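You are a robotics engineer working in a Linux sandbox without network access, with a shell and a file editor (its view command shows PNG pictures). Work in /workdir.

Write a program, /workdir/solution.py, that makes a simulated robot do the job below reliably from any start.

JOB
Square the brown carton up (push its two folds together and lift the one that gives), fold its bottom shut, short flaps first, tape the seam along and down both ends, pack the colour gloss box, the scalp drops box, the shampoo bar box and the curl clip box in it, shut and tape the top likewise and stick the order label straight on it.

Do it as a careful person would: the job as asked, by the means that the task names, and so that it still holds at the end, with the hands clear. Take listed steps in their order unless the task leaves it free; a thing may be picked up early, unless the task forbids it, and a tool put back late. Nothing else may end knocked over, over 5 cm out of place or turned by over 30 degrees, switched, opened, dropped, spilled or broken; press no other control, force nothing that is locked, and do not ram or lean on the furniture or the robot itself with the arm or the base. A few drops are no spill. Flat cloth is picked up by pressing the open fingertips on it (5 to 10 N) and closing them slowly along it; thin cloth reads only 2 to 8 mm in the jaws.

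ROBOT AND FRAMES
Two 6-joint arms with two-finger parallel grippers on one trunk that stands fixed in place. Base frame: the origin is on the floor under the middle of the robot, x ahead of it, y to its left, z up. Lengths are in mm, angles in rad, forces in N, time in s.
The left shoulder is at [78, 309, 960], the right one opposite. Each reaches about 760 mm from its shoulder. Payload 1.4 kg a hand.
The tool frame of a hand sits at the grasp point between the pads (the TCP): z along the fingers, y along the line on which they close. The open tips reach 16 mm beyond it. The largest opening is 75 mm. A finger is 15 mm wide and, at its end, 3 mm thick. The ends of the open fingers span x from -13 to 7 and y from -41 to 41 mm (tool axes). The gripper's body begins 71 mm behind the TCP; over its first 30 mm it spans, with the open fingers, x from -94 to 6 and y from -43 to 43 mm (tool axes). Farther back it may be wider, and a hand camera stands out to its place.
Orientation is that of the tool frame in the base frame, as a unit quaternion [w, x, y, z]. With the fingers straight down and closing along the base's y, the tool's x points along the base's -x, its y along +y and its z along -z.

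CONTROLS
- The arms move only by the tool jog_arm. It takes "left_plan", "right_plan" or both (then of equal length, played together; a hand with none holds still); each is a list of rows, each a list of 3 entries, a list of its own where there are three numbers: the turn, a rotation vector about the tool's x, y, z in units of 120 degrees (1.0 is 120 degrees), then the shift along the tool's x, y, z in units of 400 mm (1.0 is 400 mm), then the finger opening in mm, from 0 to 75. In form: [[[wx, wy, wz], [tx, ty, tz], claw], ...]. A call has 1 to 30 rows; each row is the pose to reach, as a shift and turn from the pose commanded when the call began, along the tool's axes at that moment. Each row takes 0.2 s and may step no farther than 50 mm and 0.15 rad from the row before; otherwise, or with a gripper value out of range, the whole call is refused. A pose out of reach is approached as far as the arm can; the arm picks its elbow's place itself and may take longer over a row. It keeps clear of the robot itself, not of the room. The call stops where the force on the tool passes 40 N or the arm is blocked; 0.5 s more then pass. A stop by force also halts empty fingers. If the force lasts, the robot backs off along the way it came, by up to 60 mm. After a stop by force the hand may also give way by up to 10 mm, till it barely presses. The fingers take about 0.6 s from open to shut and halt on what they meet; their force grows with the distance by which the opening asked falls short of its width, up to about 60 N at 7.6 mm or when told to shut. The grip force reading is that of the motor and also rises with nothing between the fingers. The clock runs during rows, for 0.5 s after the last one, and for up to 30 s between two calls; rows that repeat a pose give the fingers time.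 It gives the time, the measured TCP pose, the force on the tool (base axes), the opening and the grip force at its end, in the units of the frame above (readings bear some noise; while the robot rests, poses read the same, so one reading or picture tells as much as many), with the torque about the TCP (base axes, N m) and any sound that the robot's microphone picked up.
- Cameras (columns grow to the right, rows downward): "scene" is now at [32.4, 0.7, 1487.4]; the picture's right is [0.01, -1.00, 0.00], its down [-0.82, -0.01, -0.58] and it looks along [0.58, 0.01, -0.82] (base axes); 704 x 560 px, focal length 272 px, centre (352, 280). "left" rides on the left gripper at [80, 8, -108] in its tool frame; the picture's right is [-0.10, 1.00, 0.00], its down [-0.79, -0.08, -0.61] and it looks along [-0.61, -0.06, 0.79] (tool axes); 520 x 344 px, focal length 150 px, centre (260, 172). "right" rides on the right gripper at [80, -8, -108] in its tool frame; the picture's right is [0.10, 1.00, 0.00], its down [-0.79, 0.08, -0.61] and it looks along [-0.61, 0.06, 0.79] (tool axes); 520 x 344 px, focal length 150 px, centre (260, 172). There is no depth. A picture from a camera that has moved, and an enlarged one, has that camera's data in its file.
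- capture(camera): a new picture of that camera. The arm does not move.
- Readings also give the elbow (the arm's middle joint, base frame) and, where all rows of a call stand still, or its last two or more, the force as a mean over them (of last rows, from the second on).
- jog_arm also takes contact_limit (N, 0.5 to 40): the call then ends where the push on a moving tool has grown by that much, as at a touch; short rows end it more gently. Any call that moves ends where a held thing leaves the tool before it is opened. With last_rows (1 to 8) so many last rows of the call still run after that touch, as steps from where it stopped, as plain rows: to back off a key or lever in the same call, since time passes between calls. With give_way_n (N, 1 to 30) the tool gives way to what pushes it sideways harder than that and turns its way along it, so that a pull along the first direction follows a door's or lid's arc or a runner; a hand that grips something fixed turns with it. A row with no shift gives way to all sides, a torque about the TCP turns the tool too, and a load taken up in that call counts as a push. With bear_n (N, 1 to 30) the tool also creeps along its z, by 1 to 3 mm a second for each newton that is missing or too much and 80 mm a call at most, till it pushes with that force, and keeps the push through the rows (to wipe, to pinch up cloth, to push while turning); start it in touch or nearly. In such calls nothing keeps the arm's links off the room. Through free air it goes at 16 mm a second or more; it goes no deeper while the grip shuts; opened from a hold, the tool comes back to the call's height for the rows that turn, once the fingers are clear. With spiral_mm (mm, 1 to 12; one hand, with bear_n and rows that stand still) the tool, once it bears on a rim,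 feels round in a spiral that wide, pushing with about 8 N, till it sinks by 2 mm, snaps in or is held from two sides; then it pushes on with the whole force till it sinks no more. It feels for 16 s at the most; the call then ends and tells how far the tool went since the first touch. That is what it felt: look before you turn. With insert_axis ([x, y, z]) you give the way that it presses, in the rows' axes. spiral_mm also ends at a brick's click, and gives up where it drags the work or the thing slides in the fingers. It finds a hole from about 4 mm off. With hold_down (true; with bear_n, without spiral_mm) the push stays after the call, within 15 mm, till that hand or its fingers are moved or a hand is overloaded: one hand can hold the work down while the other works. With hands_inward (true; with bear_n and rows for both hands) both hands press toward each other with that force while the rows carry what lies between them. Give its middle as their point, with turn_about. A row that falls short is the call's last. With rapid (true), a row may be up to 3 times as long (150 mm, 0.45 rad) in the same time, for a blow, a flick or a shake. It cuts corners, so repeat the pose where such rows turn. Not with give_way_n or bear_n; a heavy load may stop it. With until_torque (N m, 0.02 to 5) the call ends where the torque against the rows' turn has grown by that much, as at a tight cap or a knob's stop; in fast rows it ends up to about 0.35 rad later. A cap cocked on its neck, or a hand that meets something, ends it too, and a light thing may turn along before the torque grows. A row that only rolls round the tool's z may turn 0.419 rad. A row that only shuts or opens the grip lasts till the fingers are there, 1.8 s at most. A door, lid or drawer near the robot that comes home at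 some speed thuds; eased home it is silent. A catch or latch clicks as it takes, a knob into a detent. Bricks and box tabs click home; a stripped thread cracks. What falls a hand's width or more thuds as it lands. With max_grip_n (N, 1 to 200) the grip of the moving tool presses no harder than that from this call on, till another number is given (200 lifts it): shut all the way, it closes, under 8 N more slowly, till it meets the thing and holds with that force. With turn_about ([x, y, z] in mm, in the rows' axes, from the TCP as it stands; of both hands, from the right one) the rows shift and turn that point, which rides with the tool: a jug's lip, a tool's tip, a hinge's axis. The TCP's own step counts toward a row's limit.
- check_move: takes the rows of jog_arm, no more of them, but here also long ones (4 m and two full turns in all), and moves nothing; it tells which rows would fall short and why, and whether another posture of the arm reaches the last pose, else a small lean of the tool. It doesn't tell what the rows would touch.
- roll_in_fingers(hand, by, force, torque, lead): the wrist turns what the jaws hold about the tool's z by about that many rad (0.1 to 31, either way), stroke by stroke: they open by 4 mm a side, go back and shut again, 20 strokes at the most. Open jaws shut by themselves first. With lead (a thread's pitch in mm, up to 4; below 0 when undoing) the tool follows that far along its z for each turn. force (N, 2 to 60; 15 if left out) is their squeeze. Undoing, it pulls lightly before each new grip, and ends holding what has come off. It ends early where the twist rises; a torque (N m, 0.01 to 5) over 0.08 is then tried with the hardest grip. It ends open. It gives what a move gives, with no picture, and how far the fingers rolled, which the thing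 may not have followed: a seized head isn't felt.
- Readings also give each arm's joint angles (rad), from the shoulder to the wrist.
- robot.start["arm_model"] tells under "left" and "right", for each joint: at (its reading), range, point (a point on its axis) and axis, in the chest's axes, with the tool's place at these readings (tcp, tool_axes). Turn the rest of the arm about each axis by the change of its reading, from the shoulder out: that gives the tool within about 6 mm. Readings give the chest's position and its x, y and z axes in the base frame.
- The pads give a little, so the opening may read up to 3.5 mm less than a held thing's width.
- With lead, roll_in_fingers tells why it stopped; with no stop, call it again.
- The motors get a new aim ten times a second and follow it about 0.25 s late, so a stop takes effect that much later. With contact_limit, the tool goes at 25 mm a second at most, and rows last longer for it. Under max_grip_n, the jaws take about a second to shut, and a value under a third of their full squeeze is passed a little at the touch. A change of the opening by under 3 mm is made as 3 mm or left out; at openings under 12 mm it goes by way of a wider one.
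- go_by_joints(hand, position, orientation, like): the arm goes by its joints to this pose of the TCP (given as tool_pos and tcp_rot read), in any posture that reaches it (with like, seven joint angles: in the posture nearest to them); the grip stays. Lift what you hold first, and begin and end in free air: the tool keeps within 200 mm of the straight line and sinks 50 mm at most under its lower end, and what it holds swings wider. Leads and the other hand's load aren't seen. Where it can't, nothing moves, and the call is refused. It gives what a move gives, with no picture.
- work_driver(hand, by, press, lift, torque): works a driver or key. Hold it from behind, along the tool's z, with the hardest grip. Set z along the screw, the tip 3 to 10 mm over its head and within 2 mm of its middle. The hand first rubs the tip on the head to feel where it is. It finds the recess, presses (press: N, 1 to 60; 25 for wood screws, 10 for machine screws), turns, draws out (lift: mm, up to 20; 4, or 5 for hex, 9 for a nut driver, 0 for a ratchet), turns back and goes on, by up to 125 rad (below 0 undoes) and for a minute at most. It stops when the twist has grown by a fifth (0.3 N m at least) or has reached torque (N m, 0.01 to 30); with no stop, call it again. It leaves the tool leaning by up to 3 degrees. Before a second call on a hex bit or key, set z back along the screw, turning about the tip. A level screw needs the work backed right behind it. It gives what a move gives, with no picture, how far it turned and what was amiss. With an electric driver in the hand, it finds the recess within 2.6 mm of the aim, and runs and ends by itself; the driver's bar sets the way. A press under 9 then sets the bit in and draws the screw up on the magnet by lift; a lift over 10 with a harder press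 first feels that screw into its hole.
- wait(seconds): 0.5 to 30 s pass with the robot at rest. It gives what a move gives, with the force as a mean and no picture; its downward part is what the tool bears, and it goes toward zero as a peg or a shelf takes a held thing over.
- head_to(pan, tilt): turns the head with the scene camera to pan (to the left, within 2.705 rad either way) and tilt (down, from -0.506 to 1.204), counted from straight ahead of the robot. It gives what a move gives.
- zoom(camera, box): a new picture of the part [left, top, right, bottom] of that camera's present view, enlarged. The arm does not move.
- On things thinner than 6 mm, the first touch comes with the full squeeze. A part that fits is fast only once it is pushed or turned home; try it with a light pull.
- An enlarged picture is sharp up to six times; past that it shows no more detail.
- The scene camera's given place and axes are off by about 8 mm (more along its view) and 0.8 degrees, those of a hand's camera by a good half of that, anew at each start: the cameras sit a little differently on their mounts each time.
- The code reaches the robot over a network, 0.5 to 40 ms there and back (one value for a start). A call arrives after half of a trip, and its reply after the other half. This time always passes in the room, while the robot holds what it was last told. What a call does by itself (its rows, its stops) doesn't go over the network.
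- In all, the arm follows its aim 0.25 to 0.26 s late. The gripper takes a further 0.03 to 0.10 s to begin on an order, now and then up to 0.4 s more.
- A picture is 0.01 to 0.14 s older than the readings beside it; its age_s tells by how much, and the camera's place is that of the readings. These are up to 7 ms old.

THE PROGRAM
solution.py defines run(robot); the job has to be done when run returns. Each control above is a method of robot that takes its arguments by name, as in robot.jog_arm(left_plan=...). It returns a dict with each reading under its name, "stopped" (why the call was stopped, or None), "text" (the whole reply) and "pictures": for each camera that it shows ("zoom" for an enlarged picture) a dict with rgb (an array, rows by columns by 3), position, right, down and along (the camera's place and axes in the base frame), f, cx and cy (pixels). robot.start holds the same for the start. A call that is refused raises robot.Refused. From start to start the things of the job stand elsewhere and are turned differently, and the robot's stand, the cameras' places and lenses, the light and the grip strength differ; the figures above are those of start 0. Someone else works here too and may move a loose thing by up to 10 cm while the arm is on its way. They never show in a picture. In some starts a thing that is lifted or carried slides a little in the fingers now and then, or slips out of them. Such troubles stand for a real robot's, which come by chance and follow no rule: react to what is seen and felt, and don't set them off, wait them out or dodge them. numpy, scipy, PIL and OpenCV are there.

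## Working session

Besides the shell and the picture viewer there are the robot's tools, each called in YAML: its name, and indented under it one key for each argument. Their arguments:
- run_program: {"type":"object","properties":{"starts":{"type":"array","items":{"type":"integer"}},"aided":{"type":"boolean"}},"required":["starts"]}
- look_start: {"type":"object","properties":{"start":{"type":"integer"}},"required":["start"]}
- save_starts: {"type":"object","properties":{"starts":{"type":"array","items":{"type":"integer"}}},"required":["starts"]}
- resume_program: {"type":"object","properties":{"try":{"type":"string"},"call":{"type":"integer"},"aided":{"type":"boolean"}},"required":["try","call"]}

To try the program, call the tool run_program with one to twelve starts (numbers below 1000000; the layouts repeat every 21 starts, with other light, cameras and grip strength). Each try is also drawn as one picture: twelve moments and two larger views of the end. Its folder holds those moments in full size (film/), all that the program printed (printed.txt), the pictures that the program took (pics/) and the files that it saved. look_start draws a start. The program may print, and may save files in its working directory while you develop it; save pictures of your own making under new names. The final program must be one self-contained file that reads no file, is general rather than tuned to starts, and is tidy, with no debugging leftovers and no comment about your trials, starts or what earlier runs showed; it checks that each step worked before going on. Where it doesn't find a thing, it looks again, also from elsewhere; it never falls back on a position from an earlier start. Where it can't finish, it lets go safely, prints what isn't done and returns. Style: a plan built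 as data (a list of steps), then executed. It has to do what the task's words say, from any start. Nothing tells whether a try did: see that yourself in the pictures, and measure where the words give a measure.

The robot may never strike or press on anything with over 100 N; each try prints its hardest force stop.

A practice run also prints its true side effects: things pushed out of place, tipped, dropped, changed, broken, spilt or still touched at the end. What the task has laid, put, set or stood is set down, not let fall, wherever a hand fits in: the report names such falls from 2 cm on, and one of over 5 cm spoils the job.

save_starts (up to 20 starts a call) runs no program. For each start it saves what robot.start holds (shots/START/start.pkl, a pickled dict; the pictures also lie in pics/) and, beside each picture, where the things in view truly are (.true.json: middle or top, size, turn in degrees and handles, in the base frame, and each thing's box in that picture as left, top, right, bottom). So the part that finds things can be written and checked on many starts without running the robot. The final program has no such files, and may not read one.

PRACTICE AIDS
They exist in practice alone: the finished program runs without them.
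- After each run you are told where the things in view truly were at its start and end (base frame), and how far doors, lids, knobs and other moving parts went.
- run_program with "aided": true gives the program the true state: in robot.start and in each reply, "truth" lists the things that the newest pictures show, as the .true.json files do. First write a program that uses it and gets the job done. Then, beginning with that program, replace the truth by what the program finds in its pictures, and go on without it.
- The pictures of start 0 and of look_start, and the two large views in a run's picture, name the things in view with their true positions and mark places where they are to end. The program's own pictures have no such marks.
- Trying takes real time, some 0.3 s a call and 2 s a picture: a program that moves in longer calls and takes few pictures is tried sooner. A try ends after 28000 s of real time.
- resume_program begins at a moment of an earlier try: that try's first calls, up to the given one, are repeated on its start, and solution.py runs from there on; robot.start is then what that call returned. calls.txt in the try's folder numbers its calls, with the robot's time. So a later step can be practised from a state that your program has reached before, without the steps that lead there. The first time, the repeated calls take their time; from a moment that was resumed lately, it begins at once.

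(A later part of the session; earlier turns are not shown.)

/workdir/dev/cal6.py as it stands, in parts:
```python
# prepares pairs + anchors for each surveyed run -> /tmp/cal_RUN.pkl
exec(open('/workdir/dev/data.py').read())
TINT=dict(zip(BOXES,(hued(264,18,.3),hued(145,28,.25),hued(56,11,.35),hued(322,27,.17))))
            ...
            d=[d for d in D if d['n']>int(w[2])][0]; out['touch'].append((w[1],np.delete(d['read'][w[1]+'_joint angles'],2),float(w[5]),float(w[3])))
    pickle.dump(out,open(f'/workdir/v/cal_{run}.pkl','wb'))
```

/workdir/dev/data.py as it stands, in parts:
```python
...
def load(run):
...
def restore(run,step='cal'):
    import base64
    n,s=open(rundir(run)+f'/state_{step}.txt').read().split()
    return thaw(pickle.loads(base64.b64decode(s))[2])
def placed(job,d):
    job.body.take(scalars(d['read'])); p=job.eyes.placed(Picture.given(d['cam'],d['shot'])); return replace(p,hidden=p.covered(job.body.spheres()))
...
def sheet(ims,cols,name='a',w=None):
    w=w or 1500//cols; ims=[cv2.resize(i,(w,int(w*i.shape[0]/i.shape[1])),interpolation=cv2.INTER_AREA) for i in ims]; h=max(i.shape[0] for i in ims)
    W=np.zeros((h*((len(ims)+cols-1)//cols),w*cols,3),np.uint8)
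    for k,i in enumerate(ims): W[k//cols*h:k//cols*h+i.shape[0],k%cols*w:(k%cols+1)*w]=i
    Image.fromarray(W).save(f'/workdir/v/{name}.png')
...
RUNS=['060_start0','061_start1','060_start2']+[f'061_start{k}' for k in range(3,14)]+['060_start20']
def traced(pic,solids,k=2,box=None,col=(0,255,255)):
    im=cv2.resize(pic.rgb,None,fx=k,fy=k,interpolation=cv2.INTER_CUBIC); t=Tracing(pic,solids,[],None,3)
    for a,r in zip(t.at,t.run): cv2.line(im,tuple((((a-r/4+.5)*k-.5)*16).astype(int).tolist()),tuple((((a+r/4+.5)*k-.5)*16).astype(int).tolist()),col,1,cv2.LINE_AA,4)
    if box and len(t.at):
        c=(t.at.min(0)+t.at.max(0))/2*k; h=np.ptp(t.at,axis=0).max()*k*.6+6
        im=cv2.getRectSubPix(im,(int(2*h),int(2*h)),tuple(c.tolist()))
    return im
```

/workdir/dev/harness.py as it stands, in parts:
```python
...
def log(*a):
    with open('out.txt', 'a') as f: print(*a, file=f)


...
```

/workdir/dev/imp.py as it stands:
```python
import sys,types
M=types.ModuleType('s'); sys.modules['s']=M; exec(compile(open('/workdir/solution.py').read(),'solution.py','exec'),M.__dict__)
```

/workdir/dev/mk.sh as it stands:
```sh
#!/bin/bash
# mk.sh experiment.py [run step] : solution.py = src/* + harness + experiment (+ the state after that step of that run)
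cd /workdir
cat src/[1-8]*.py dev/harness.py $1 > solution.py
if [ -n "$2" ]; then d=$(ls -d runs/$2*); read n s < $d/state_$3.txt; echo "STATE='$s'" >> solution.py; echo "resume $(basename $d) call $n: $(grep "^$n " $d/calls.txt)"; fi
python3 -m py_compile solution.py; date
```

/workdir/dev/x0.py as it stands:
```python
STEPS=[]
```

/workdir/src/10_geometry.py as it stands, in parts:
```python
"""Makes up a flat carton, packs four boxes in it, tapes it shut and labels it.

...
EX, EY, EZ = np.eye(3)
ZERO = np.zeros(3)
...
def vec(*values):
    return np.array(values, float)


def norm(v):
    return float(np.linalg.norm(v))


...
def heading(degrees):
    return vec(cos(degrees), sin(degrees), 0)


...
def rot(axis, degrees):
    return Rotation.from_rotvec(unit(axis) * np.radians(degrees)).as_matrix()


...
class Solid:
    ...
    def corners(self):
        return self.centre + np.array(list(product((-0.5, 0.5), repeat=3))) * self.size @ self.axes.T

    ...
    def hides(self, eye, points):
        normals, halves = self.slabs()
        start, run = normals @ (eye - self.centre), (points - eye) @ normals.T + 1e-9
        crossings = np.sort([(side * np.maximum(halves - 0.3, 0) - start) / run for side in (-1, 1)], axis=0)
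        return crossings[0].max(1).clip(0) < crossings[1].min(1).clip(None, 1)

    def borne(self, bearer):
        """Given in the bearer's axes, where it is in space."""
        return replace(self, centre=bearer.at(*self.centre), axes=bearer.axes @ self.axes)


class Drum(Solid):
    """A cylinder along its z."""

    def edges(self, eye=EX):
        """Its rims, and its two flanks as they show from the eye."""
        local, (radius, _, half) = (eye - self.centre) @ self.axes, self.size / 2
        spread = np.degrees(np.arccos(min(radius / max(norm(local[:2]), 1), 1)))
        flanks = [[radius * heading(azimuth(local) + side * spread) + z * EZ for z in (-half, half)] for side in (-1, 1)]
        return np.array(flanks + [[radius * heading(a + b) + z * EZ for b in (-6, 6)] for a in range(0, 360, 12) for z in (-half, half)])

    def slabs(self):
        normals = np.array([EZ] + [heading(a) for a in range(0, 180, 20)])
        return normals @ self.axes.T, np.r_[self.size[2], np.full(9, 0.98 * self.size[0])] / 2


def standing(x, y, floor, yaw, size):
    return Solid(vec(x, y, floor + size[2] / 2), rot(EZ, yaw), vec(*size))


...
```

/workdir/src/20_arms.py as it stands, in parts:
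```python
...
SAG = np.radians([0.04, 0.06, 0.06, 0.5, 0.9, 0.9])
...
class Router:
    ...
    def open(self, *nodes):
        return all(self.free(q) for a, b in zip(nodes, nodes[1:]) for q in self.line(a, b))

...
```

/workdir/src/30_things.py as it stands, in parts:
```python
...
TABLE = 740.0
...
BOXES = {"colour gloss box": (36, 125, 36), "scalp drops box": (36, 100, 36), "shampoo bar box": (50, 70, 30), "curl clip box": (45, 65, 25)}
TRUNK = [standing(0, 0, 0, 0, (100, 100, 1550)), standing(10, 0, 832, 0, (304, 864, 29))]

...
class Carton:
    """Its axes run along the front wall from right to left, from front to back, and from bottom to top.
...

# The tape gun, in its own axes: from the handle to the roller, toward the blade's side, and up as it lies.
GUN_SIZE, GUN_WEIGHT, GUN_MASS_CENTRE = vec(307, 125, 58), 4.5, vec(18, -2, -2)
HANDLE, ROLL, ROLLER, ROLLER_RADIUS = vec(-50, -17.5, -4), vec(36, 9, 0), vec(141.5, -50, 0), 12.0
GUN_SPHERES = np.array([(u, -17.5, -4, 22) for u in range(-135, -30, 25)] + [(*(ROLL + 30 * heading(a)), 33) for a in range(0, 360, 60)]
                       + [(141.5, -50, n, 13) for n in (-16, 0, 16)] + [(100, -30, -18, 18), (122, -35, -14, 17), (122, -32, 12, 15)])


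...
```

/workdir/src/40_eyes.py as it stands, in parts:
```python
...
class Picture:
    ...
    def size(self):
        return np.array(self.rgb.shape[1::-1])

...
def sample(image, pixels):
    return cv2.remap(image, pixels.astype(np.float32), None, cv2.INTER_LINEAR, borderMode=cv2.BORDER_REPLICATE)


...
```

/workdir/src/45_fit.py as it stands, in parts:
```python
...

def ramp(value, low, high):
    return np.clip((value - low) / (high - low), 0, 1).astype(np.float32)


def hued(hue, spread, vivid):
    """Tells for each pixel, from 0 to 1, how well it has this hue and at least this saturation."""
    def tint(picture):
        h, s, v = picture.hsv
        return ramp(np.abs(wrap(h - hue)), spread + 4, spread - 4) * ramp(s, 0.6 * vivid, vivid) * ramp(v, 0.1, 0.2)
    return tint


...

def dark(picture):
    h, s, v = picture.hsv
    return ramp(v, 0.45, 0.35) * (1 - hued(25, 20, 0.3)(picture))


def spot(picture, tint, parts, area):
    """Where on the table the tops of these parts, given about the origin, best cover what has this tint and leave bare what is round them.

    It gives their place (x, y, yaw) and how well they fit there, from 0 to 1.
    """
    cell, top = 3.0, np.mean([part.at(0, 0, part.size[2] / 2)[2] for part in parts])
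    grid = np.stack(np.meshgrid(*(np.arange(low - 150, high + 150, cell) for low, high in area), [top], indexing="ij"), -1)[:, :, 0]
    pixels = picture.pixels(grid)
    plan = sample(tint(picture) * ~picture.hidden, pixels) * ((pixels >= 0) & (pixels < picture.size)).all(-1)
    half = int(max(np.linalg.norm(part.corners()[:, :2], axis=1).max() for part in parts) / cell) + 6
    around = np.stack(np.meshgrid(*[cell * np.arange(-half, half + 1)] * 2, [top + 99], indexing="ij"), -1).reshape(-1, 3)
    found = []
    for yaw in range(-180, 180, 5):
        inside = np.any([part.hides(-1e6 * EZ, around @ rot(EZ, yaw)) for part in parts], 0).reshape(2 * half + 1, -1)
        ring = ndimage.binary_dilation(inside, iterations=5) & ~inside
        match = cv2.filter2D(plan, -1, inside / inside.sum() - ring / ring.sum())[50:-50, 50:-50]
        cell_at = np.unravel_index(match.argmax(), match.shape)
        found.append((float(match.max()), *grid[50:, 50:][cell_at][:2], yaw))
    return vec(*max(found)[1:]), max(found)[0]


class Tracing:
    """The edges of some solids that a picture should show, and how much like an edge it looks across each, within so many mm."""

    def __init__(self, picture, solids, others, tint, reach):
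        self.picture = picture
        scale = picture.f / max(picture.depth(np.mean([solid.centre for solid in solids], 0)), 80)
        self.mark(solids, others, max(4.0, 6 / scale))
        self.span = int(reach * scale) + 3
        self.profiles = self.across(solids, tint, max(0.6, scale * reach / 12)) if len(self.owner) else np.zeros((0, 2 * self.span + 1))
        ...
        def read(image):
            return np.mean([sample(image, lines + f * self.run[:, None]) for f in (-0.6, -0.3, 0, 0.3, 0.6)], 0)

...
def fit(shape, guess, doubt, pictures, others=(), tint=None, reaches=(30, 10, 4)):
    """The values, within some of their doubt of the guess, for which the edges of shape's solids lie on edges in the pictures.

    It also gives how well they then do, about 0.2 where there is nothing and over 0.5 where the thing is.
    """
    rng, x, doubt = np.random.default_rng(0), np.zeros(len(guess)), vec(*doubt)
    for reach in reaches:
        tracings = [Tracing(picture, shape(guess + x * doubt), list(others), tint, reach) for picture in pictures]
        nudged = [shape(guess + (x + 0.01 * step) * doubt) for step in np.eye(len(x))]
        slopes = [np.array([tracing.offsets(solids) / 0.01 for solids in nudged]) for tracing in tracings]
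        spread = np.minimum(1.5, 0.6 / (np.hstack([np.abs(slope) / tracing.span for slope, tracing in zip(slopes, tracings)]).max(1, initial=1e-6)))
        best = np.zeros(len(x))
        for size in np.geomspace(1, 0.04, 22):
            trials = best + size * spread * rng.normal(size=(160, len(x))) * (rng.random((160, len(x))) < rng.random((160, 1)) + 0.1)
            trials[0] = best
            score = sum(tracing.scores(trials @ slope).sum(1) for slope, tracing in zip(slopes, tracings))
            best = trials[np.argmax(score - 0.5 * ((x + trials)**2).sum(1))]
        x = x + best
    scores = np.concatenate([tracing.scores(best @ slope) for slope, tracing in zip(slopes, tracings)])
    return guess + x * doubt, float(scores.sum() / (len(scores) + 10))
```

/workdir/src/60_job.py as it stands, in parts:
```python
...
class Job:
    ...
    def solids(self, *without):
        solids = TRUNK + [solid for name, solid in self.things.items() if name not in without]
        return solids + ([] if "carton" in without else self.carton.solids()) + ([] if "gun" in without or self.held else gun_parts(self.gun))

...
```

View /workdir/v/a.png

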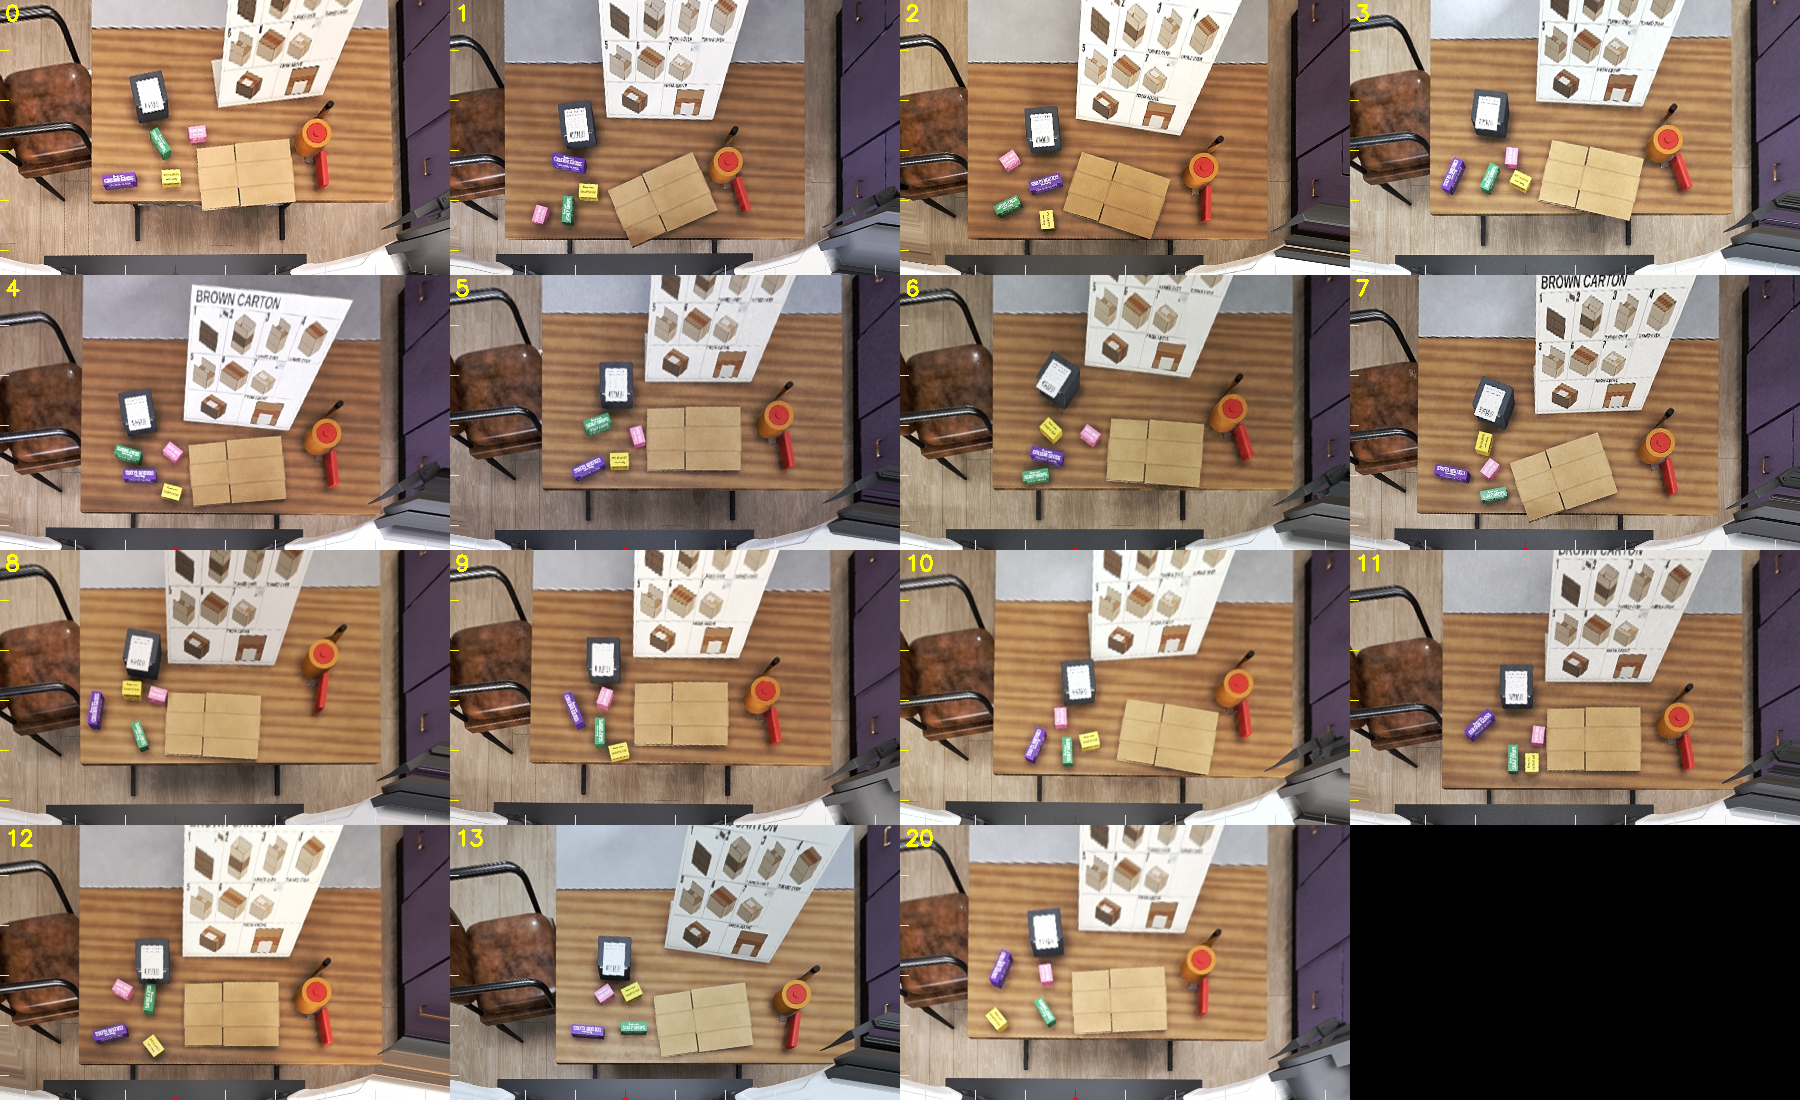

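```bash
cd /workdir && python3 - <<'E'
p='src/30_things.py'; s=open(p).read()
i=s.index('# The tape gun, in its own axes')
s=s[:i]+'''# The tape gun, in its own axes: from the handle to the roller, toward the blade's side, and up as it lies.
GUN, GUN_WEIGHT, GUN_MASS_CENTRE = "tape gun", 4.5, vec(18, -2, -2)
HANDLE, ROLL, ROLLER = vec(-50, -17.5, -4), vec(36, 10, -2), vec(141.5, -49.5, -2)
GUN_SPHERES = np.array([(u, -17.5, -2, 18) for u in range(-140, -30, 22)] + [(*(ROLL + 30 * heading(a)), 33) for a in range(0, 360, 60)]
                       + [(141.5, -49.5, n, 13) for n in (-16, 0, 16)] + [(100, -30, -18, 18), (122, -35, -14, 17), (122, -32, 12, 15)])
'''
open(p,'w').write(s)

p='src/45_fit.py'; s=open(p).read()
s=s.replace('''def dark(picture):
    h, s, v = picture.hsv
    return ramp(v, 0.45, 0.35) * (1 - hued(25, 20, 0.3)(picture))


''','')
s=s.replace('''    cell, top = 3.0, np.mean([part.at(0, 0, part.size[2] / 2)[2] for part in parts])
    grid = np.stack(np.meshgrid(*(np.arange(low - 150, high + 150, cell) for low, high in area), [top], indexing="ij"), -1)[:, :, 0]
''','''    top = np.mean([part.at(0, 0, part.size[2] / 2)[2] for part in parts])
    radius = max(np.linalg.norm(part.corners()[:, :2], axis=1).max() for part in parts)
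    cell = max(3.0, radius / 60)
    half = int(radius / cell) + 6
    grid = np.stack(np.meshgrid(*(np.arange(low - half * cell, high + half * cell, cell) for low, high in area), [top], indexing="ij"), -1)[:, :, 0]
''')
s=s.replace('''    half = int(max(np.linalg.norm(part.corners()[:, :2], axis=1).max() for part in parts) / cell) + 6
''','')
s=s.replace("[50:-50, 50:-50]","[half:-half, half:-half]").replace("grid[50:, 50:]","grid[half:, half:]")
s=s.replace("def spot(picture, tint, parts, area):","def spot(picture, tint, parts, area, yaws):").replace("for yaw in range(-180, 180, 5):","for yaw in yaws:")
s=s.replace("< rng.random((160, 1)) + 0.1)","< rng.random((160, 1))**2 + 1 / len(x))")
s+='''

def block(centre, size, kind=Solid, axes=np.eye(3)):
    return kind(vec(*centre), axes, vec(*size))


@dataclass
class Kind:
    """What a thing looks like. Its parts are given in its own axes: those that show, those that have its tint on top, and those that take room."""
    size: tuple
    tint: callable
    foot: float = TABLE
    yaws: range = range(0, 180, 5)
    shown: list = None
    tinted: list = None
    bulk: list = None

    def __post_init__(self):
        self.shown = self.shown or [block(ZERO, self.size)]
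        self.tinted, self.bulk = self.tinted or self.shown, self.bulk or self.shown

    def at(self, x, y, yaw, rise=0.0):
        return standing(x, y, self.foot + rise, yaw, self.size)


GUN_RED = [block((-90, -17.5, -1), (128, 25, 22)), block(ROLL, (75, 75, 49), Drum)]
BOARD_ON_EASEL = block((-29, 0, 0), (2, 420, 297), axes=rot(EY, 27))
KINDS = {
    **{name: Kind(size, hued(*tint)) for (name, size), tint in zip(BOXES.items(), ((264, 18, 0.3), (145, 28, 0.25), (56, 11, 0.35), (322, 27, 0.17)))},
    GUN: Kind((307, 125, 58), hued(0, 12, 0.45), yaws=range(-180, 180, 5), tinted=GUN_RED,
              shown=GUN_RED + [block(ROLL, (107, 107, 48), Drum), block(ROLLER, (24, 24, 54), Drum), block(ROLL + 26 * EZ, (28, 28, 5), Drum)],
              bulk=[block((-90, -17.5, -4), (128, 25, 40)), block(ROLL, (100, 100, 58)), block((110, -35, 0), (87, 55, 58))]),
    LABEL: Kind((114, 76, 0.2), white, TABLE + 75, range(-90, 90, 5)),
    "leaflet": Kind((193, 420, 265), white, yaws=range(-30, 31, 3), shown=[BOARD_ON_EASEL], tinted=[block((-30, 0, -110), (140, 430, 2))],
                    bulk=[replace(BOARD_ON_EASEL, size=vec(8, 420, 297)), block((67, 0, 0), (60, 420, 265))]),
    "table": Kind((700, 1200, 25), hued(27, 13, 0.38), TABLE - 25, range(-6, 7, 2))}
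'''
open(p,'w').write(s)
p='src/30_things.py'; s=open(p).read()
s=s.replace('TRUNK = [','LABEL = "order label"\nTRUNK = [')
open(p,'w').write(s)
E
cat > /tmp/t8.py <<'E'
exec(open('/workdir/dev/data.py').read())
M.SAG[:]=np.radians([0.04,0.04,0.04,.5,.9,.9]); ims=[]
AREA={'leaflet':((650,1000),(-500,50)),'table':((520,820),(-400,0))}
for run in RUNS[int(sys.argv[1])::2]:
    D=load(run); job=restore(run,'truth'); A=pickle.load(open(f'/workdir/v/cal_{run}.pkl','rb'))['A']; off=np.median(A[5:,0]-A[5:,1],0)
    P=[placed(job,d) for d in D[:29]]; P=[replace(p,p=p.p-off) for p in P]; out=run[4:].ljust(8); S=[]; t=time.time()
    for n in ('table','leaflet',LABEL,GUN):
        k=KINDS[n]; x,q=spot(P[0],k.tint,[p.borne(k.at(0,0,0)) for p in k.tinted],AREA.get(n,((250,850),(-800,450))),k.yaws)
        shape=lambda v:[p.borne(k.at(*v)) for p in k.shown]
        v,s=fit(shape,x,(20,20,4),P[:24],[],k.tint,(60,30,10,4)); S+=shape(v)
        out+=f' | {n[:5]} {v} d{v-x} {q:.2f} {s:.2f}'
    print(out,round(time.time()-t)); ims.append(traced(P[0],S,2)[200:900,200:1300])
sheet(ims,3,'ab'[int(sys.argv[1])],w=600)
E
dev/mk.sh dev/x0.py;  export OMP_NUM_THREADS=1; (python3 /tmp/t8.py 0 & python3 /tmp/t8.py 1; wait)
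```

```text
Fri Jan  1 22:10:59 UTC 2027
start1   | table [ 598.4 -116.9    0.3] d[9.  5.2 0.3] 0.63 0.80 | leafl [ 822.7 -137.8   -0.9] d[18.6 -1.4 -0.9] 0.31 1.15 | order [ 235.4 -817.2  -90.1] d[-14.6 -17.2  -0.1] nan 0.21 | tape  [ 487.6 -404.2   17.1] d[-2.4 -0.2  7.1] 0.65 0.85 5
start3   | table [ 698.5 -217.5    0.2] d[4.9 8.8 0.2] 0.57 0.78 | leafl [ 880.6 -255.8   -2.7] d[21.2  3.1  0.3] 0.31 1.06 | order [ 239.6 -798.6  -86. ] d[-10.4   1.4   4. ] nan 0.18 | tape  [ 572.  -554.1   20. ] d[-2.   2.9  5. ] 0.63 0.85 5
start5   | table [ 698.5 -265.3    0.1] d[4.8 7.4 0.1] 0.65 0.87 | leafl [ 870.6 -287.4   -0.1] d[23.   3.2 -0.1] 0.32 1.19 | order [ 275.9 -818.9  -90.8] d[ 25.9 -18.9  -0.8] nan 0.16 | tape  [ 565.7 -588.     9.9] d[-5.3  2.   4.9] 0.63 0.91 5
start7   | table [ 597.9 -171.6   -0.3] d[ 8.5  8.5 -0.3] 0.54 0.76 | leafl [ 750.4 -244.7    2. ] d[17.4  6.3  2. ] 0.33 1.16 | order [ 283.1 -833.4  -90.2] d[ 33.1 -33.4  -0.2] nan 0.27 | tape  [ 463.7 -519.8   11.5] d[-2.3  1.2  6.5] 0.66 0.89 5
start9   | table [ 700.4 -220.2   -0.4] d[18.3  6.1 -0.4] 0.47 0.69 | leafl [ 867.5 -240.8   -0.1] d[19.9  2.4 -0.1] 0.30 1.11 | order [ 244.6 -804.9  -91. ] d[-5.4 -4.9 -1. ] nan 0.21 | tape  [ 564.2 -538.7    9.6] d[-3.8  3.3  4.6] 0.61 0.87 5
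start11  | table [ 597.  -267.5   -0.1] d[ 7.5  5.2 -0.1] 0.61 0.80 | leafl [ 771.2 -288.3   -0.2] d[18.5  2.2 -0.2] 0.37 1.08 | order [ 260.8 -839.5  -90. ] d[ 10.8 -39.5  -0. ] nan 0.19 | tape  [ 464.9 -587.8    9.9] d[-4.1  2.2  4.9] 0.64 0.92 5
start13  | table [ 597.5 -318.6    0.8] d[8.1 0.4 0.8] 0.51 0.68 | leafl [ 775.4 -376.    -8.3] d[18.7  1.5  0.7] 0.32 0.95 | order [ 252.  -780.9  -90.5] d[ 2.  19.1 -0.5] nan 0.25 | tape  [ 454.6 -642.    -8.5] d[-2.4  2.   6.5] 0.64 0.93 4
start0   | table [ 748.7 -263.7    0.2] d[ 8.8 20.6  0.2] 0.44 0.65 | leafl [845.6 -64.2  10.5] d[-21.7  -6.8  -4.5] 0.28 0.58 | order [ 232.  -767.5  -86.6] d[-18.   32.5   3.4] nan 0.21 | tape  [ 591.4 -539.7    4.5] d[-3.6  2.3  4.5] 0.61 0.87 4
start2   | table [ 597.1 -380.3   -0.1] d[ 65.5 -15.   -6.1] 0.43 0.45 | leafl [ 911.1 -328.5   -9.3] d[-59.   -6.3   2.7] 0.35 0.41 | order [ 258.1 -833.7  -89.7] d[  8.1 -33.7   0.3] nan 0.18 | tape  [ 462.5 -487.3   -1.2] d[-3.5  0.7  3.8] 0.70 0.87 4
start4   | table [ 596.  -221.     0.2] d[6.5 5.3 0.2] 0.55 0.60 | leafl [ 695.5 -250.2   -5.6] d[17.8  0.8  0.4] 0.36 1.11 | order [ 250.1 -797.2  -89.6] d[0.1 2.8 0.4] nan 0.23 | tape  [ 497.5 -577.4    5.1] d[-4.5  3.6  5.1] 0.62 0.89 4
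start6   | table [ 699.2 -268.8   -0. ] d[ 5.6 15.4 -0. ] 0.51 0.80 | leafl [ 911.6 -256.8   -6.8] d[24.5 -1.8 -0.8] 0.29 1.28 | order [ 241.  -807.   -85.7] d[-9.  -7.   4.3] nan 0.20 | tape  [ 592.4 -605.4   16.8] d[-2.6  2.6  6.8] 0.60 0.87 4
start8   | table [ 700.4 -301.4    0.3] d[ 6.8 -5.6  0.3] 0.56 0.65 | leafl [843.4 -25.   -0.7] d[31.4  0.7 -3.7] 0.36 0.85 | order [ 242.5 -801.3  -88.5] d[-7.5 -1.3  1.5] nan 0.18 | tape  [ 697.9 -557.3   -7.6] d[-5.1  2.7  7.4] 0.65 0.87 5
start10  | table [ 651.5 -273.2   -0.6] d[15.7 11.1 -0.6] 0.46 0.80 | leafl [ 867.5 -264.7    3.9] d[19.9  6.1  0.9] 0.30 1.13 | order [ 227.8 -787.9  -88.8] d[-22.2  12.1   1.2] nan 0.18 | tape  [ 589.9 -622.1    6.5] d[-2.1  3.9  6.5] 0.57 0.87 4
start12  | table [ 596.7 -214.9   -0.1] d[ 7.3 80.9 -0.1] 0.44 0.77 | leafl [ 771.8 -237.9   -0.2] d[15.   5.3 -0.2] 0.34 1.13 | order [ 235.7 -802.4  -89.4] d[-14.3  -2.4   0.6] nan 0.27 | tape  [ 465.7 -542.     9.9] d[-3.3  3.   4.9] 0.65 0.86 5
start20  | table [ 699.7 -167.3   -0.3] d[ 6.1  1.2 -0.3] 0.57 0.83 | leafl [ 870.8 -224.6   -1.5] d[23.2  2.7 -1.5] 0.31 1.17 | order [ 239.3 -789.4  -89.4] d[-10.7  10.6   0.6] nan 0.19 | tape  [ 584.7 -479.2   -2. ] d[-4.3 -0.2  8. ] 0.62 0.83 5solution.py:922: RuntimeWarning: invalid value encountered in divide
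  match = cv2.filter2D(plan, -1, inside / inside.sum() - ring / ring.sum())[half:-half, half:-half]
solution.py:922: RuntimeWarning: invalid value encountered in divide
  match = cv2.filter2D(plan, -1, inside / inside.sum() - ring / ring.sum())[half:-half, half:-half]
```

View /workdir/v/a.png

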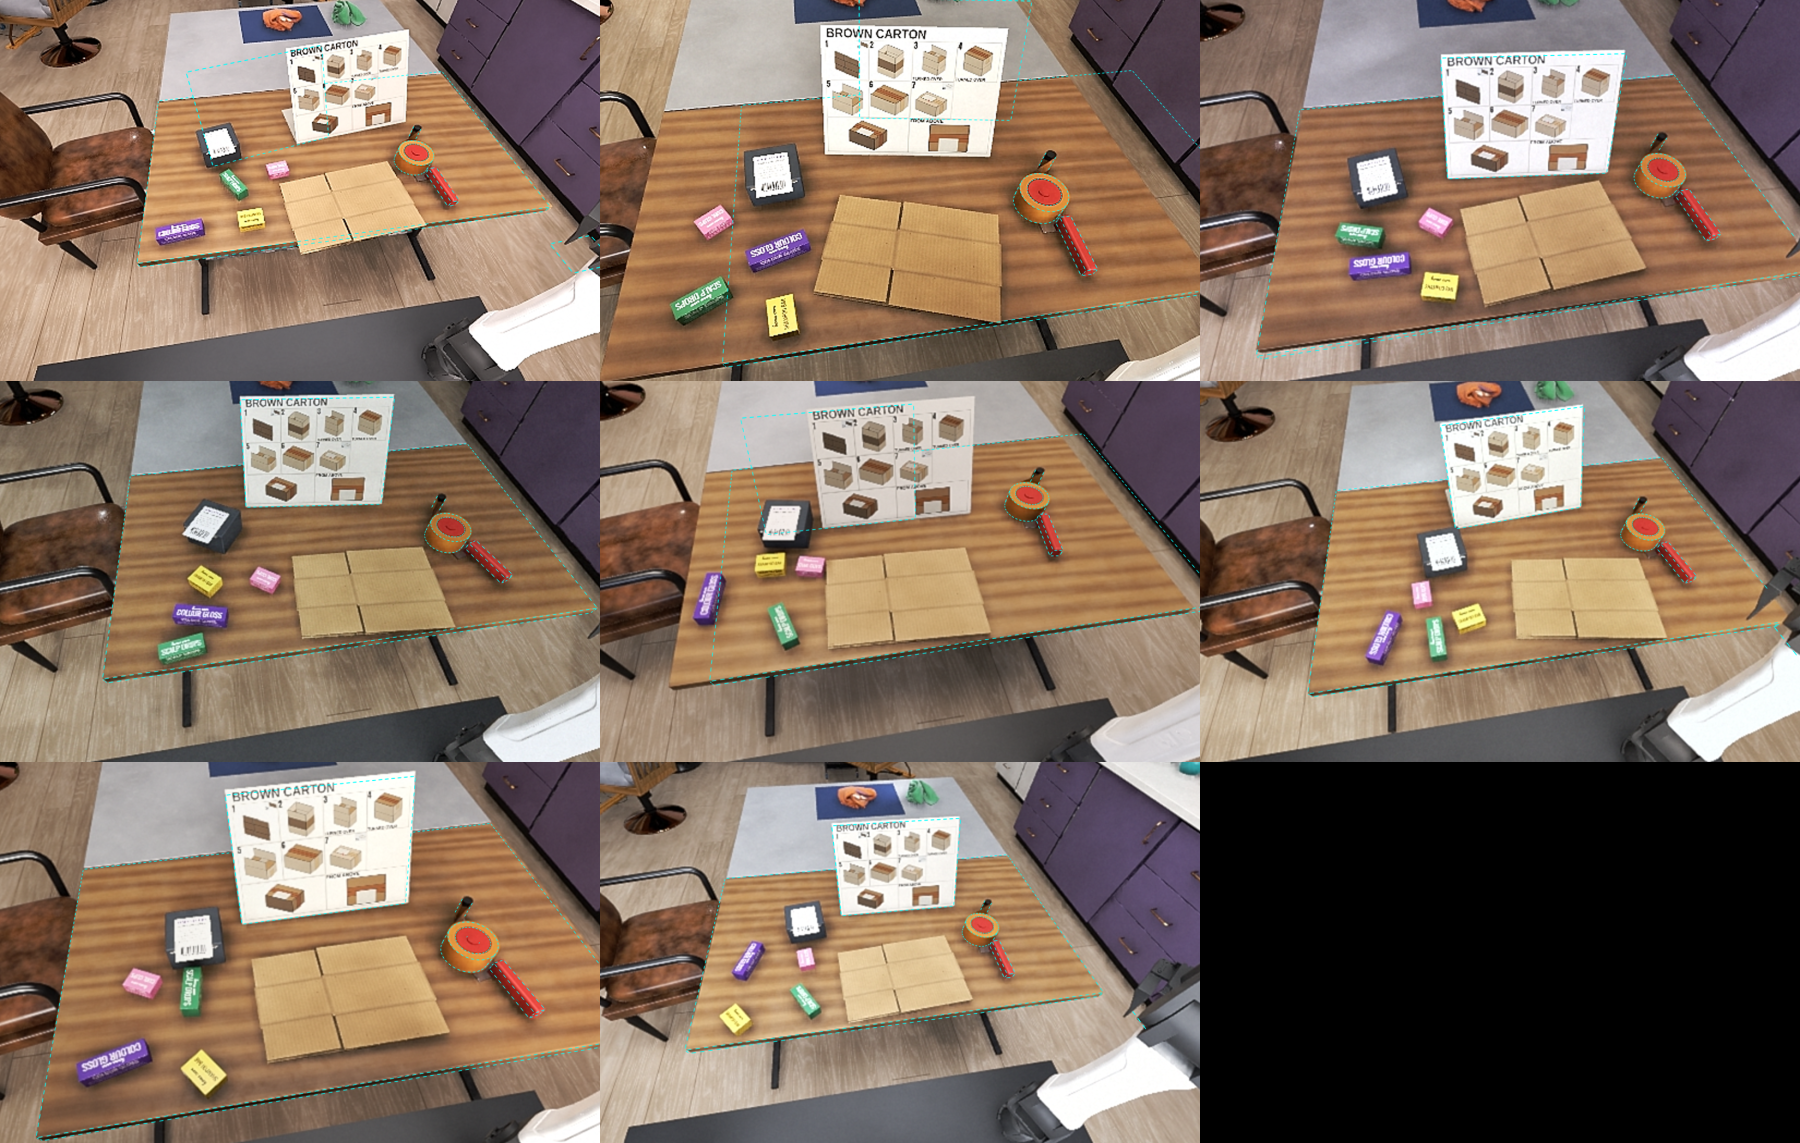

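```bash
cd /workdir && python3 - <<'E'
p='src/45_fit.py'; s=open(p).read()
i=s.index('def spot('); j=s.index('class Tracing')
s=s[:i]+'''def spots(picture, tint, parts, area, yaws):
    """Places on the table (x, y, yaw), the best first, where the tops of these parts, given about the origin,
    cover what has this tint and leave bare what is round them."""
    top = np.mean([part.at(0, 0, part.size[2] / 2)[2] for part in parts])
    radius = max(np.linalg.norm(part.corners()[:, :2], axis=1).max() for part in parts)
    cell = max(3.0, radius / 60)
    half = int(radius / cell) + 6
    grid = np.stack(np.meshgrid(*(np.arange(low - half * cell, high + half * cell, cell) for low, high in area), [top], indexing="ij"), -1)[:, :, 0]
    pixels = picture.pixels(grid)
    plan = sample(tint(picture) * ~picture.hidden, pixels) * ((pixels >= 0) & (pixels < picture.size)).all(-1)
    around = np.stack(np.meshgrid(*[cell * np.arange(-half, half + 1)] * 2, [top + 99], indexing="ij"), -1).reshape(-1, 3)
    matches = []
    for yaw in yaws:
        inside = np.any([part.hides(-1e6 * EZ, around @ rot(EZ, yaw)) for part in parts], 0).reshape(2 * half + 1, -1)
        ring = ndimage.binary_dilation(inside, iterations=5) & ~inside
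        matches.append(cv2.filter2D(plan, -1, inside / inside.sum() - ring / ring.sum())[half:-half, half:-half])
    match, turn, grid = np.max(matches, 0), np.argmax(matches, 0), grid[half:-half, half:-half, :2]
    enough, places = max(0.6 * match.max(), 0.12), []
    while match.max() >= enough and len(places) < 6:
        best = np.unravel_index(match.argmax(), match.shape)
        places.append(vec(*grid[best], yaws[turn[best]]))
        match[np.linalg.norm(grid - grid[best], axis=-1) < 80] = 0
    return places


'''+s[j:]
s=s.replace('''        return standing(x, y, self.foot + rise, yaw, self.size)
''','''        return standing(x, y, self.foot + rise, yaw, self.size)

    def parts(self, place):
        return borne(self.shown, self.at(*place))

    def seek(self, pictures, area, others):
        """Its place (x, y, yaw) in this area of the first picture, as all of them show it; None if it is not there."""
        reach = max(20, max(self.size) / 6)
        rough = [fit(self.parts, place, (reach / 2, reach / 2, 8), pictures[:1] + pictures[1::3], others, self.tint, (reach, reach / 3, 6))
                 for place in spots(pictures[0], self.tint, borne(self.tinted, self.at(0, 0, 0)), area, self.yaws)]
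        if rough:
            place, sure = fit(self.parts, max(rough, key=lambda found: found[1])[0], (5, 5, 3), pictures, others, self.tint, (10, 4))
            log('   seek', place, round(sure, 2), [round(s, 2) for _, s in rough])
            if sure > SURE:
                return place
        return None
''')
s=s.replace('''def block(centre, size''','''def borne(parts, bearer):
    """Solids given in the bearer's axes, as they are in space."""
    return [replace(part, centre=bearer.at(*part.centre), axes=bearer.axes @ part.axes) for part in parts]


def block(centre, size''')
s=s.replace('def ramp(','SURE = 0.42\n\n\ndef ramp(',1)
s=s.replace('LABEL: Kind((114, 76, 0.2), white, TABLE + 75,','LABEL: Kind((114, 76, 0.8), white, TABLE + 74.6,')
s=s.replace('''    "table": Kind((700, 1200, 25), hued(27, 13, 0.38), TABLE - 25, range(-6, 7, 2))}''','''    "table": Kind((700, 1200, 25), hued(27, 13, 0.38), TABLE - 25, range(-4, 5, 2)),
    "label feeder": Kind((118, 120, 75), None),
    "flat carton": Kind((370, 248, 9), cardboard, shown=FLAT.solids(), tinted=[block(ZERO, (370, 248, 9))])}''')
s=s.replace('KINDS = {','FLAT = Carton(1.6 * EZ, np.column_stack([EX, EZ, -EY]), 2.0)\nKINDS = {')
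open(p,'w').write(s)
p='src/10_geometry.py'; s=open(p).read()
i=s.index('\n    def borne('); j=s.index('\n\nclass Drum')
s=s[:i]+s[j:]
open(p,'w').write(s)
E
cat > /tmp/t8.py <<'E'
exec(open('/workdir/dev/data.py').read())
M.SAG[:]=np.radians([0.04,0.04,0.04,.5,.9,.9]); ims=[]; M.log=lambda *a:L.append(a[2:])
AREA={'leaflet':((650,1000),(-500,50)),'table':((520,820),(-400,0))}
for run in RUNS[int(sys.argv[1])::2]:
    D=load(run); job=restore(run,'truth'); A=pickle.load(open(f'/workdir/v/cal_{run}.pkl','rb'))['A']; off=np.median(A[5:,0]-A[5:,1],0)
    P=[placed(job,d) for d in D[:29]]; P=[replace(p,p=p.p-off) for p in P]; out=run[4:].ljust(8); S=[]; t=time.time()
    for n in ('table','leaflet',LABEL,GUN,'flat carton',*BOXES):
        k=KINDS[n]; L=[]; v=k.seek(P[:24],AREA.get(n,((250,850),(-800,450))),[])
        if v is not None: S+=k.parts(v)
        out+=f'|{n[:3]} {v.round().astype(int).tolist() if n in AREA else ""} {L[0][0]}/{sorted([0]+L[0][1])[-2]}'
    print(out,round(time.time()-t),round(job.carton.centre[2],1)); ims.append(traced(P[0],S,2)[200:900,200:1300])
sheet(ims,3,'ab'[int(sys.argv[1])],w=600)
E
dev/mk.sh dev/x0.py;  export OMP_NUM_THREADS=1; (python3 /tmp/t8.py 0 & python3 /tmp/t8.py 1; wait)
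```

```text
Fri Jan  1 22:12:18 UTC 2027
start1  |tab [599, -117, 0] 0.8/0.87|lea [822, -138, -1] 1.15/1.13|ord  1.35/0.63|tap  0.85/0.54|fla  0.86/0.5|col  1.3/0|sca  1.11/0|sha  1.1/0|cur  1.19/0 11 746.5
start3  |tab [699, -218, 0] 0.79/0.84|lea [881, -256, -3] 1.06/1.01|ord  1.21/0.72|tap  0.85/0.59|fla  0.8/0.37|col  1.15/0|sca  1.18/0|sha  1.11/0|cur  0.76/0 11 746.5
start5  |tab [699, -266, 0] 0.88/0.92|lea [871, -287, 0] 1.19/1.14|ord  1.38/0.66|tap  0.91/0.67|fla  0.85/0.37|col  1.18/0|sca  1.35/0|sha  1.16/0|cur  1.34/0 12 746.5
start7  |tab [598, -172, 0] 0.76/0.84|lea [750, -245, 2] 1.16/0.68|ord  1.24/0.69|tap  0.89/0.63|fla  0.8/0.5|col  1.06/0|sca  1.09/0|sha  1.01/0|cur  0.56/0 12 746.5
start9  |tab [414, -219, 0] 0.83/0.83|lea [868, -241, 0] 1.1/1.05|ord  1.39/0.72|tap  0.87/0.59|fla  0.85/0.87|col  1.24/0|sca  1.14/0|sha  1.03/0|cur  1.26/0 13 746.5
start11 |tab [597, -268, 0] 0.8/0.79|lea [772, -288, 0] 1.08/0.56|ord  1.43/0.59|tap  0.93/0.67|fla  0.85/0.91|col  1.17/0|sca  1.08/0|sha  1.07/0|cur  1.25/0 11 746.5
start13 |tab [598, -319, 1] 0.68/0.7|lea [776, -376, -8] 0.96/0.92|ord  1.37/0.74|tap  0.94/0.66|fla  0.8/0.56|col  1.11/0|sca  1.08/0|sha  1.12/0|cur  0.67/0 13 746.5
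start0  |tab [432, -284, 7] 0.77/0.79|lea [893, -365, 7] 1.02/1.02|ord  1.35/0.63|tap  0.88/0.56|fla  0.8/0.41|col  1.02/0|sca  1.13/0|sha  1.14/0|cur  1.13/0 13 746.5
start2  |tab [349, -136, -9] 0.83/0.8|lea [789, -224, -9] 1.14/0.44|ord  1.35/0.63|tap  0.87/0.53|fla  0.76/0.37|col  1.22/0|sca  1.11/0|sha  1.08/0|cur  1.31/0 12 746.5
start4  |tab [596, -221, 0] 0.6/0.6|lea [696, -250, -5] 1.12/1.06|ord  1.34/0.66|tap  0.9/0.6|fla  0.89/1.01|col  1.16/0|sca  0.6/0|sha  1.07/0|cur  0.68/0 12 746.5
start6  |tab [699, -269, 0] 0.8/0.86|lea [912, -257, -7] 1.28/1.33|ord  1.41/0.69|tap  0.87/0.63|fla  0.92/0|col  0.52/0|sca  1.1/0|sha  0.64/0|cur  0.77/0 11 746.5
start8  |tab [700, -218, 0] 0.86/0.9|lea [841, -182, -1] 1.16/1.09|ord  1.38/0.59|tap  0.87/0.6|fla  0.74/0.37|col  1.08/0|sca  1.14/0|sha  1.06/0|cur  1.23/0 13 746.5
start10 |tab [644, -273, -1] 0.81/0.85|lea [868, -264, 4] 1.13/1.0|ord  1.32/0.63|tap  0.87/0.64|fla  0.85/0.9|col  1.06/0|sca  1.17/0|sha  1.11/0|cur  1.22/0 12 746.5
start12 |tab [597, -215, 0] 0.77/0.74|lea [772, -238, 0] 1.13/1.07|ord  1.26/0.67|tap  0.86/0.63|fla  0.79/0.85|col  1.07/0|sca  1.16/0|sha  1.12/0|cur  1.19/0 12 746.5
start20 |tab [700, -168, 0] 0.83/0.9|lea [871, -225, -1] 1.17/1.09|ord  1.27/0.7|tap  0.83/0.61|fla  0.78/0.5|col  1.1/0|sca  1.17/0|sha  1.0/0|cur  1.24/0 15 746.5
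```

```bash
cd /workdir && python3 - <<'E'
p='src/45_fit.py'; s=open(p).read()
i=s.index('def spots('); j=s.index('    match, turn, grid =')
s=s[:i]+'''def spots(picture, tint, parts, area, yaws):
    """Places on the table (x, y, yaw), the best first, where these parts, given about the origin,
    would cover what has this tint and leave bare what is round them."""
    height = np.mean([part.centre[2] for part in parts])
    eye = picture.p - vec(*np.mean(area, 1), 0)
    radius = max(np.linalg.norm(part.corners() - height * EZ, axis=1).max() for part in parts) * 1.4
    cell = max(3.0, radius / 60)
    half = int(radius / cell) + 6
    grid = np.stack(np.meshgrid(*(np.arange(low - half * cell, high + half * cell, cell) for low, high in area), [height], indexing="ij"), -1)[:, :, 0]
    pixels = picture.pixels(grid)
    plan = sample(tint(picture) * ~picture.hidden, pixels) * ((pixels >= 0) & (pixels < picture.size)).all(-1)
    rays = 3 * np.stack(np.meshgrid(*[cell * np.arange(-half, half + 1)] * 2, [height], indexing="ij"), -1).reshape(-1, 3) - 2 * eye
    matches = []
    for yaw in yaws:
        inside = np.any([part.hides(eye @ rot(EZ, yaw), rays @ rot(EZ, yaw)) for part in parts], 0).reshape(2 * half + 1, -1)
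        ring = ndimage.binary_dilation(inside, iterations=5) & ~inside
        matches.append(cv2.filter2D(plan, -1, inside / inside.sum() - ring / ring.sum())[half:-half, half:-half])
'''+s[j:]
s=s.replace("reach = max(20, max(self.size) / 6)","reach = np.clip(max(self.size) / 6, 20, 60)")
s=s.replace("(reach / 2, reach / 2, 8)","(reach / 2, reach / 2, 2 * self.yaws.step)")
s=s.replace("block(ROLL, (75, 75, 49), Drum)]","block(ROLL + 24 * EZ, (75, 75, 1), Drum)]")
s=s.replace(" tinted=[block((-30, 0, -110), (140, 430, 2))],","")
s=s.replace("range(-4, 5, 2)","range(-2, 3, 1)").replace("FLAT = Carton(1.6 * EZ","FLAT = Carton(2 * EZ")
s=s.replace("those that have its tint on top","those that have its tint")
open(p,'w').write(s)
E
dev/mk.sh dev/x0.py;  export OMP_NUM_THREADS=1; (python3 /tmp/t8.py 0 & python3 /tmp/t8.py 1; wait)
```

```text
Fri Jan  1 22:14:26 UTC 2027
start1  |tab [599, -117, 0] 0.8/0.87|lea [822, -137, -1] 1.15/1.13|ord  1.36/0.63|tap  0.86/0|fla  0.86/0.49|col  1.28/0|sca  1.11/0|sha  1.1/0|cur  1.19/0 12 746.5
start3  |tab [699, -219, 0] 0.78/0.84|lea [880, -256, -3] 1.06/1.02|ord  1.21/0.72|tap  0.85/0|fla  0.8/0.55|col  1.15/0|sca  1.18/0|sha  1.11/0|cur  1.24/0 12 746.5
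start5  |tab [699, -266, 0] 0.88/0.92|lea [871, -287, 0] 1.19/1.15|ord  1.39/0.66|tap  0.91/0|fla  0.86/0.86|col  1.18/0|sca  1.35/0|sha  1.18/0|cur  1.34/0 12 746.5
start7  |tab [599, -171, 0] 0.76/0.85|lea [751, -244, 2] 1.15/0.49|ord  1.24/0.69|tap  0.88/0|fla  0.8/0.5|col  1.05/0|sca  1.09/0|sha  1.01/0|cur  1.15/0 12 746.5
start9  |tab [700, -221, 0] 0.69/0.72|lea [868, -240, 0] 1.1/1.05|ord  1.39/0.72|tap  0.86/0|fla  0.85/0.42|col  1.23/0|sca  1.15/0|sha  1.04/0|cur  1.25/0 12 746.5
start11 |tab [598, -268, 0] 0.8/0.79|lea [1044, 75, 1] 0.65/0.56|ord  1.43/0.59|tap  0.93/0|fla  0.86/0.92|col  1.17/0|sca  1.08/0|sha  1.07/0|cur  1.25/0 12 746.5
start13 |tab [597, -318, 1] 0.68/0.7|lea [776, -376, -8] 0.96/0.7|ord  1.38/0.73|tap  0.94/0.65|fla  0.8/0.54|col  1.11/0|sca  1.08/0|sha  1.12/0|cur  1.2/0 15 746.5
start0  |tab [749, -264, 0] 0.65/0.68|lea [903, -450, 7] 0.73/0.53|ord  1.36/0.63|tap  0.88/0|fla  0.81/0.38|col  1.02/0|sca  1.12/0|sha  1.14/0|cur  1.14/0 12 746.5
start2  |tab [598, -169, 0] 0.75/0.8|lea [775, -310, -9] 0.75/0.42|ord  1.35/0.63|tap  0.87/0|fla  0.75/0.88|col  1.22/0|sca  1.11/0|sha  1.08/0|cur  1.31/0 12 746.5
start4  |tab [596, -221, 0] 0.6/0.6|lea [696, -250, -5] 1.11/1.06|ord  1.34/0.66|tap  0.9/0.61|fla  0.88/1.01|col  1.16/0|sca  1.2/0|sha  1.07/0|cur  1.25/0 12 746.5
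start6  |tab [699, -269, 0] 0.8/0.86|lea [912, -257, -7] 1.28/0.79|ord  1.41/0.68|tap  0.87/0.68|fla  0.92/0|col  1.22/0|sca  1.1/0|sha  1.14/0|cur  1.28/0 10 746.5
start8  |tab [700, -218, 0] 0.86/0.9|lea [1132, 84, 0] 0.54/0.46|ord  1.38/0.59|tap  0.87/0|fla  0.73/0.42|col  1.08/0|sca  1.15/0|sha  1.06/0|cur  1.24/0 13 746.5
start10 |tab [644, -273, 0] 0.81/0.85|lea [868, -265, 4] 1.13/0.71|ord  1.32/0.63|tap  0.87/0.65|fla  0.84/0.9|col  1.06/0|sca  1.17/0|sha  1.12/0|cur  1.22/0 13 746.5
start12 |tab [596, -215, 0] 0.77/0.74|lea [772, -238, 0] 1.13/1.07|ord  1.26/0.67|tap  0.86/0|fla  0.79/0.85|col  1.06/0|sca  1.16/0|sha  1.11/0|cur  1.19/0 12 746.5
start20 |tab [700, -168, 0] 0.83/0.89|lea [871, -224, -1] 1.17/1.09|ord  1.27/0.7|tap  0.84/0|fla  0.78/0.48|col  1.1/0|sca  1.17/0|sha  1.01/0|cur  1.24/0 15 746.5
```

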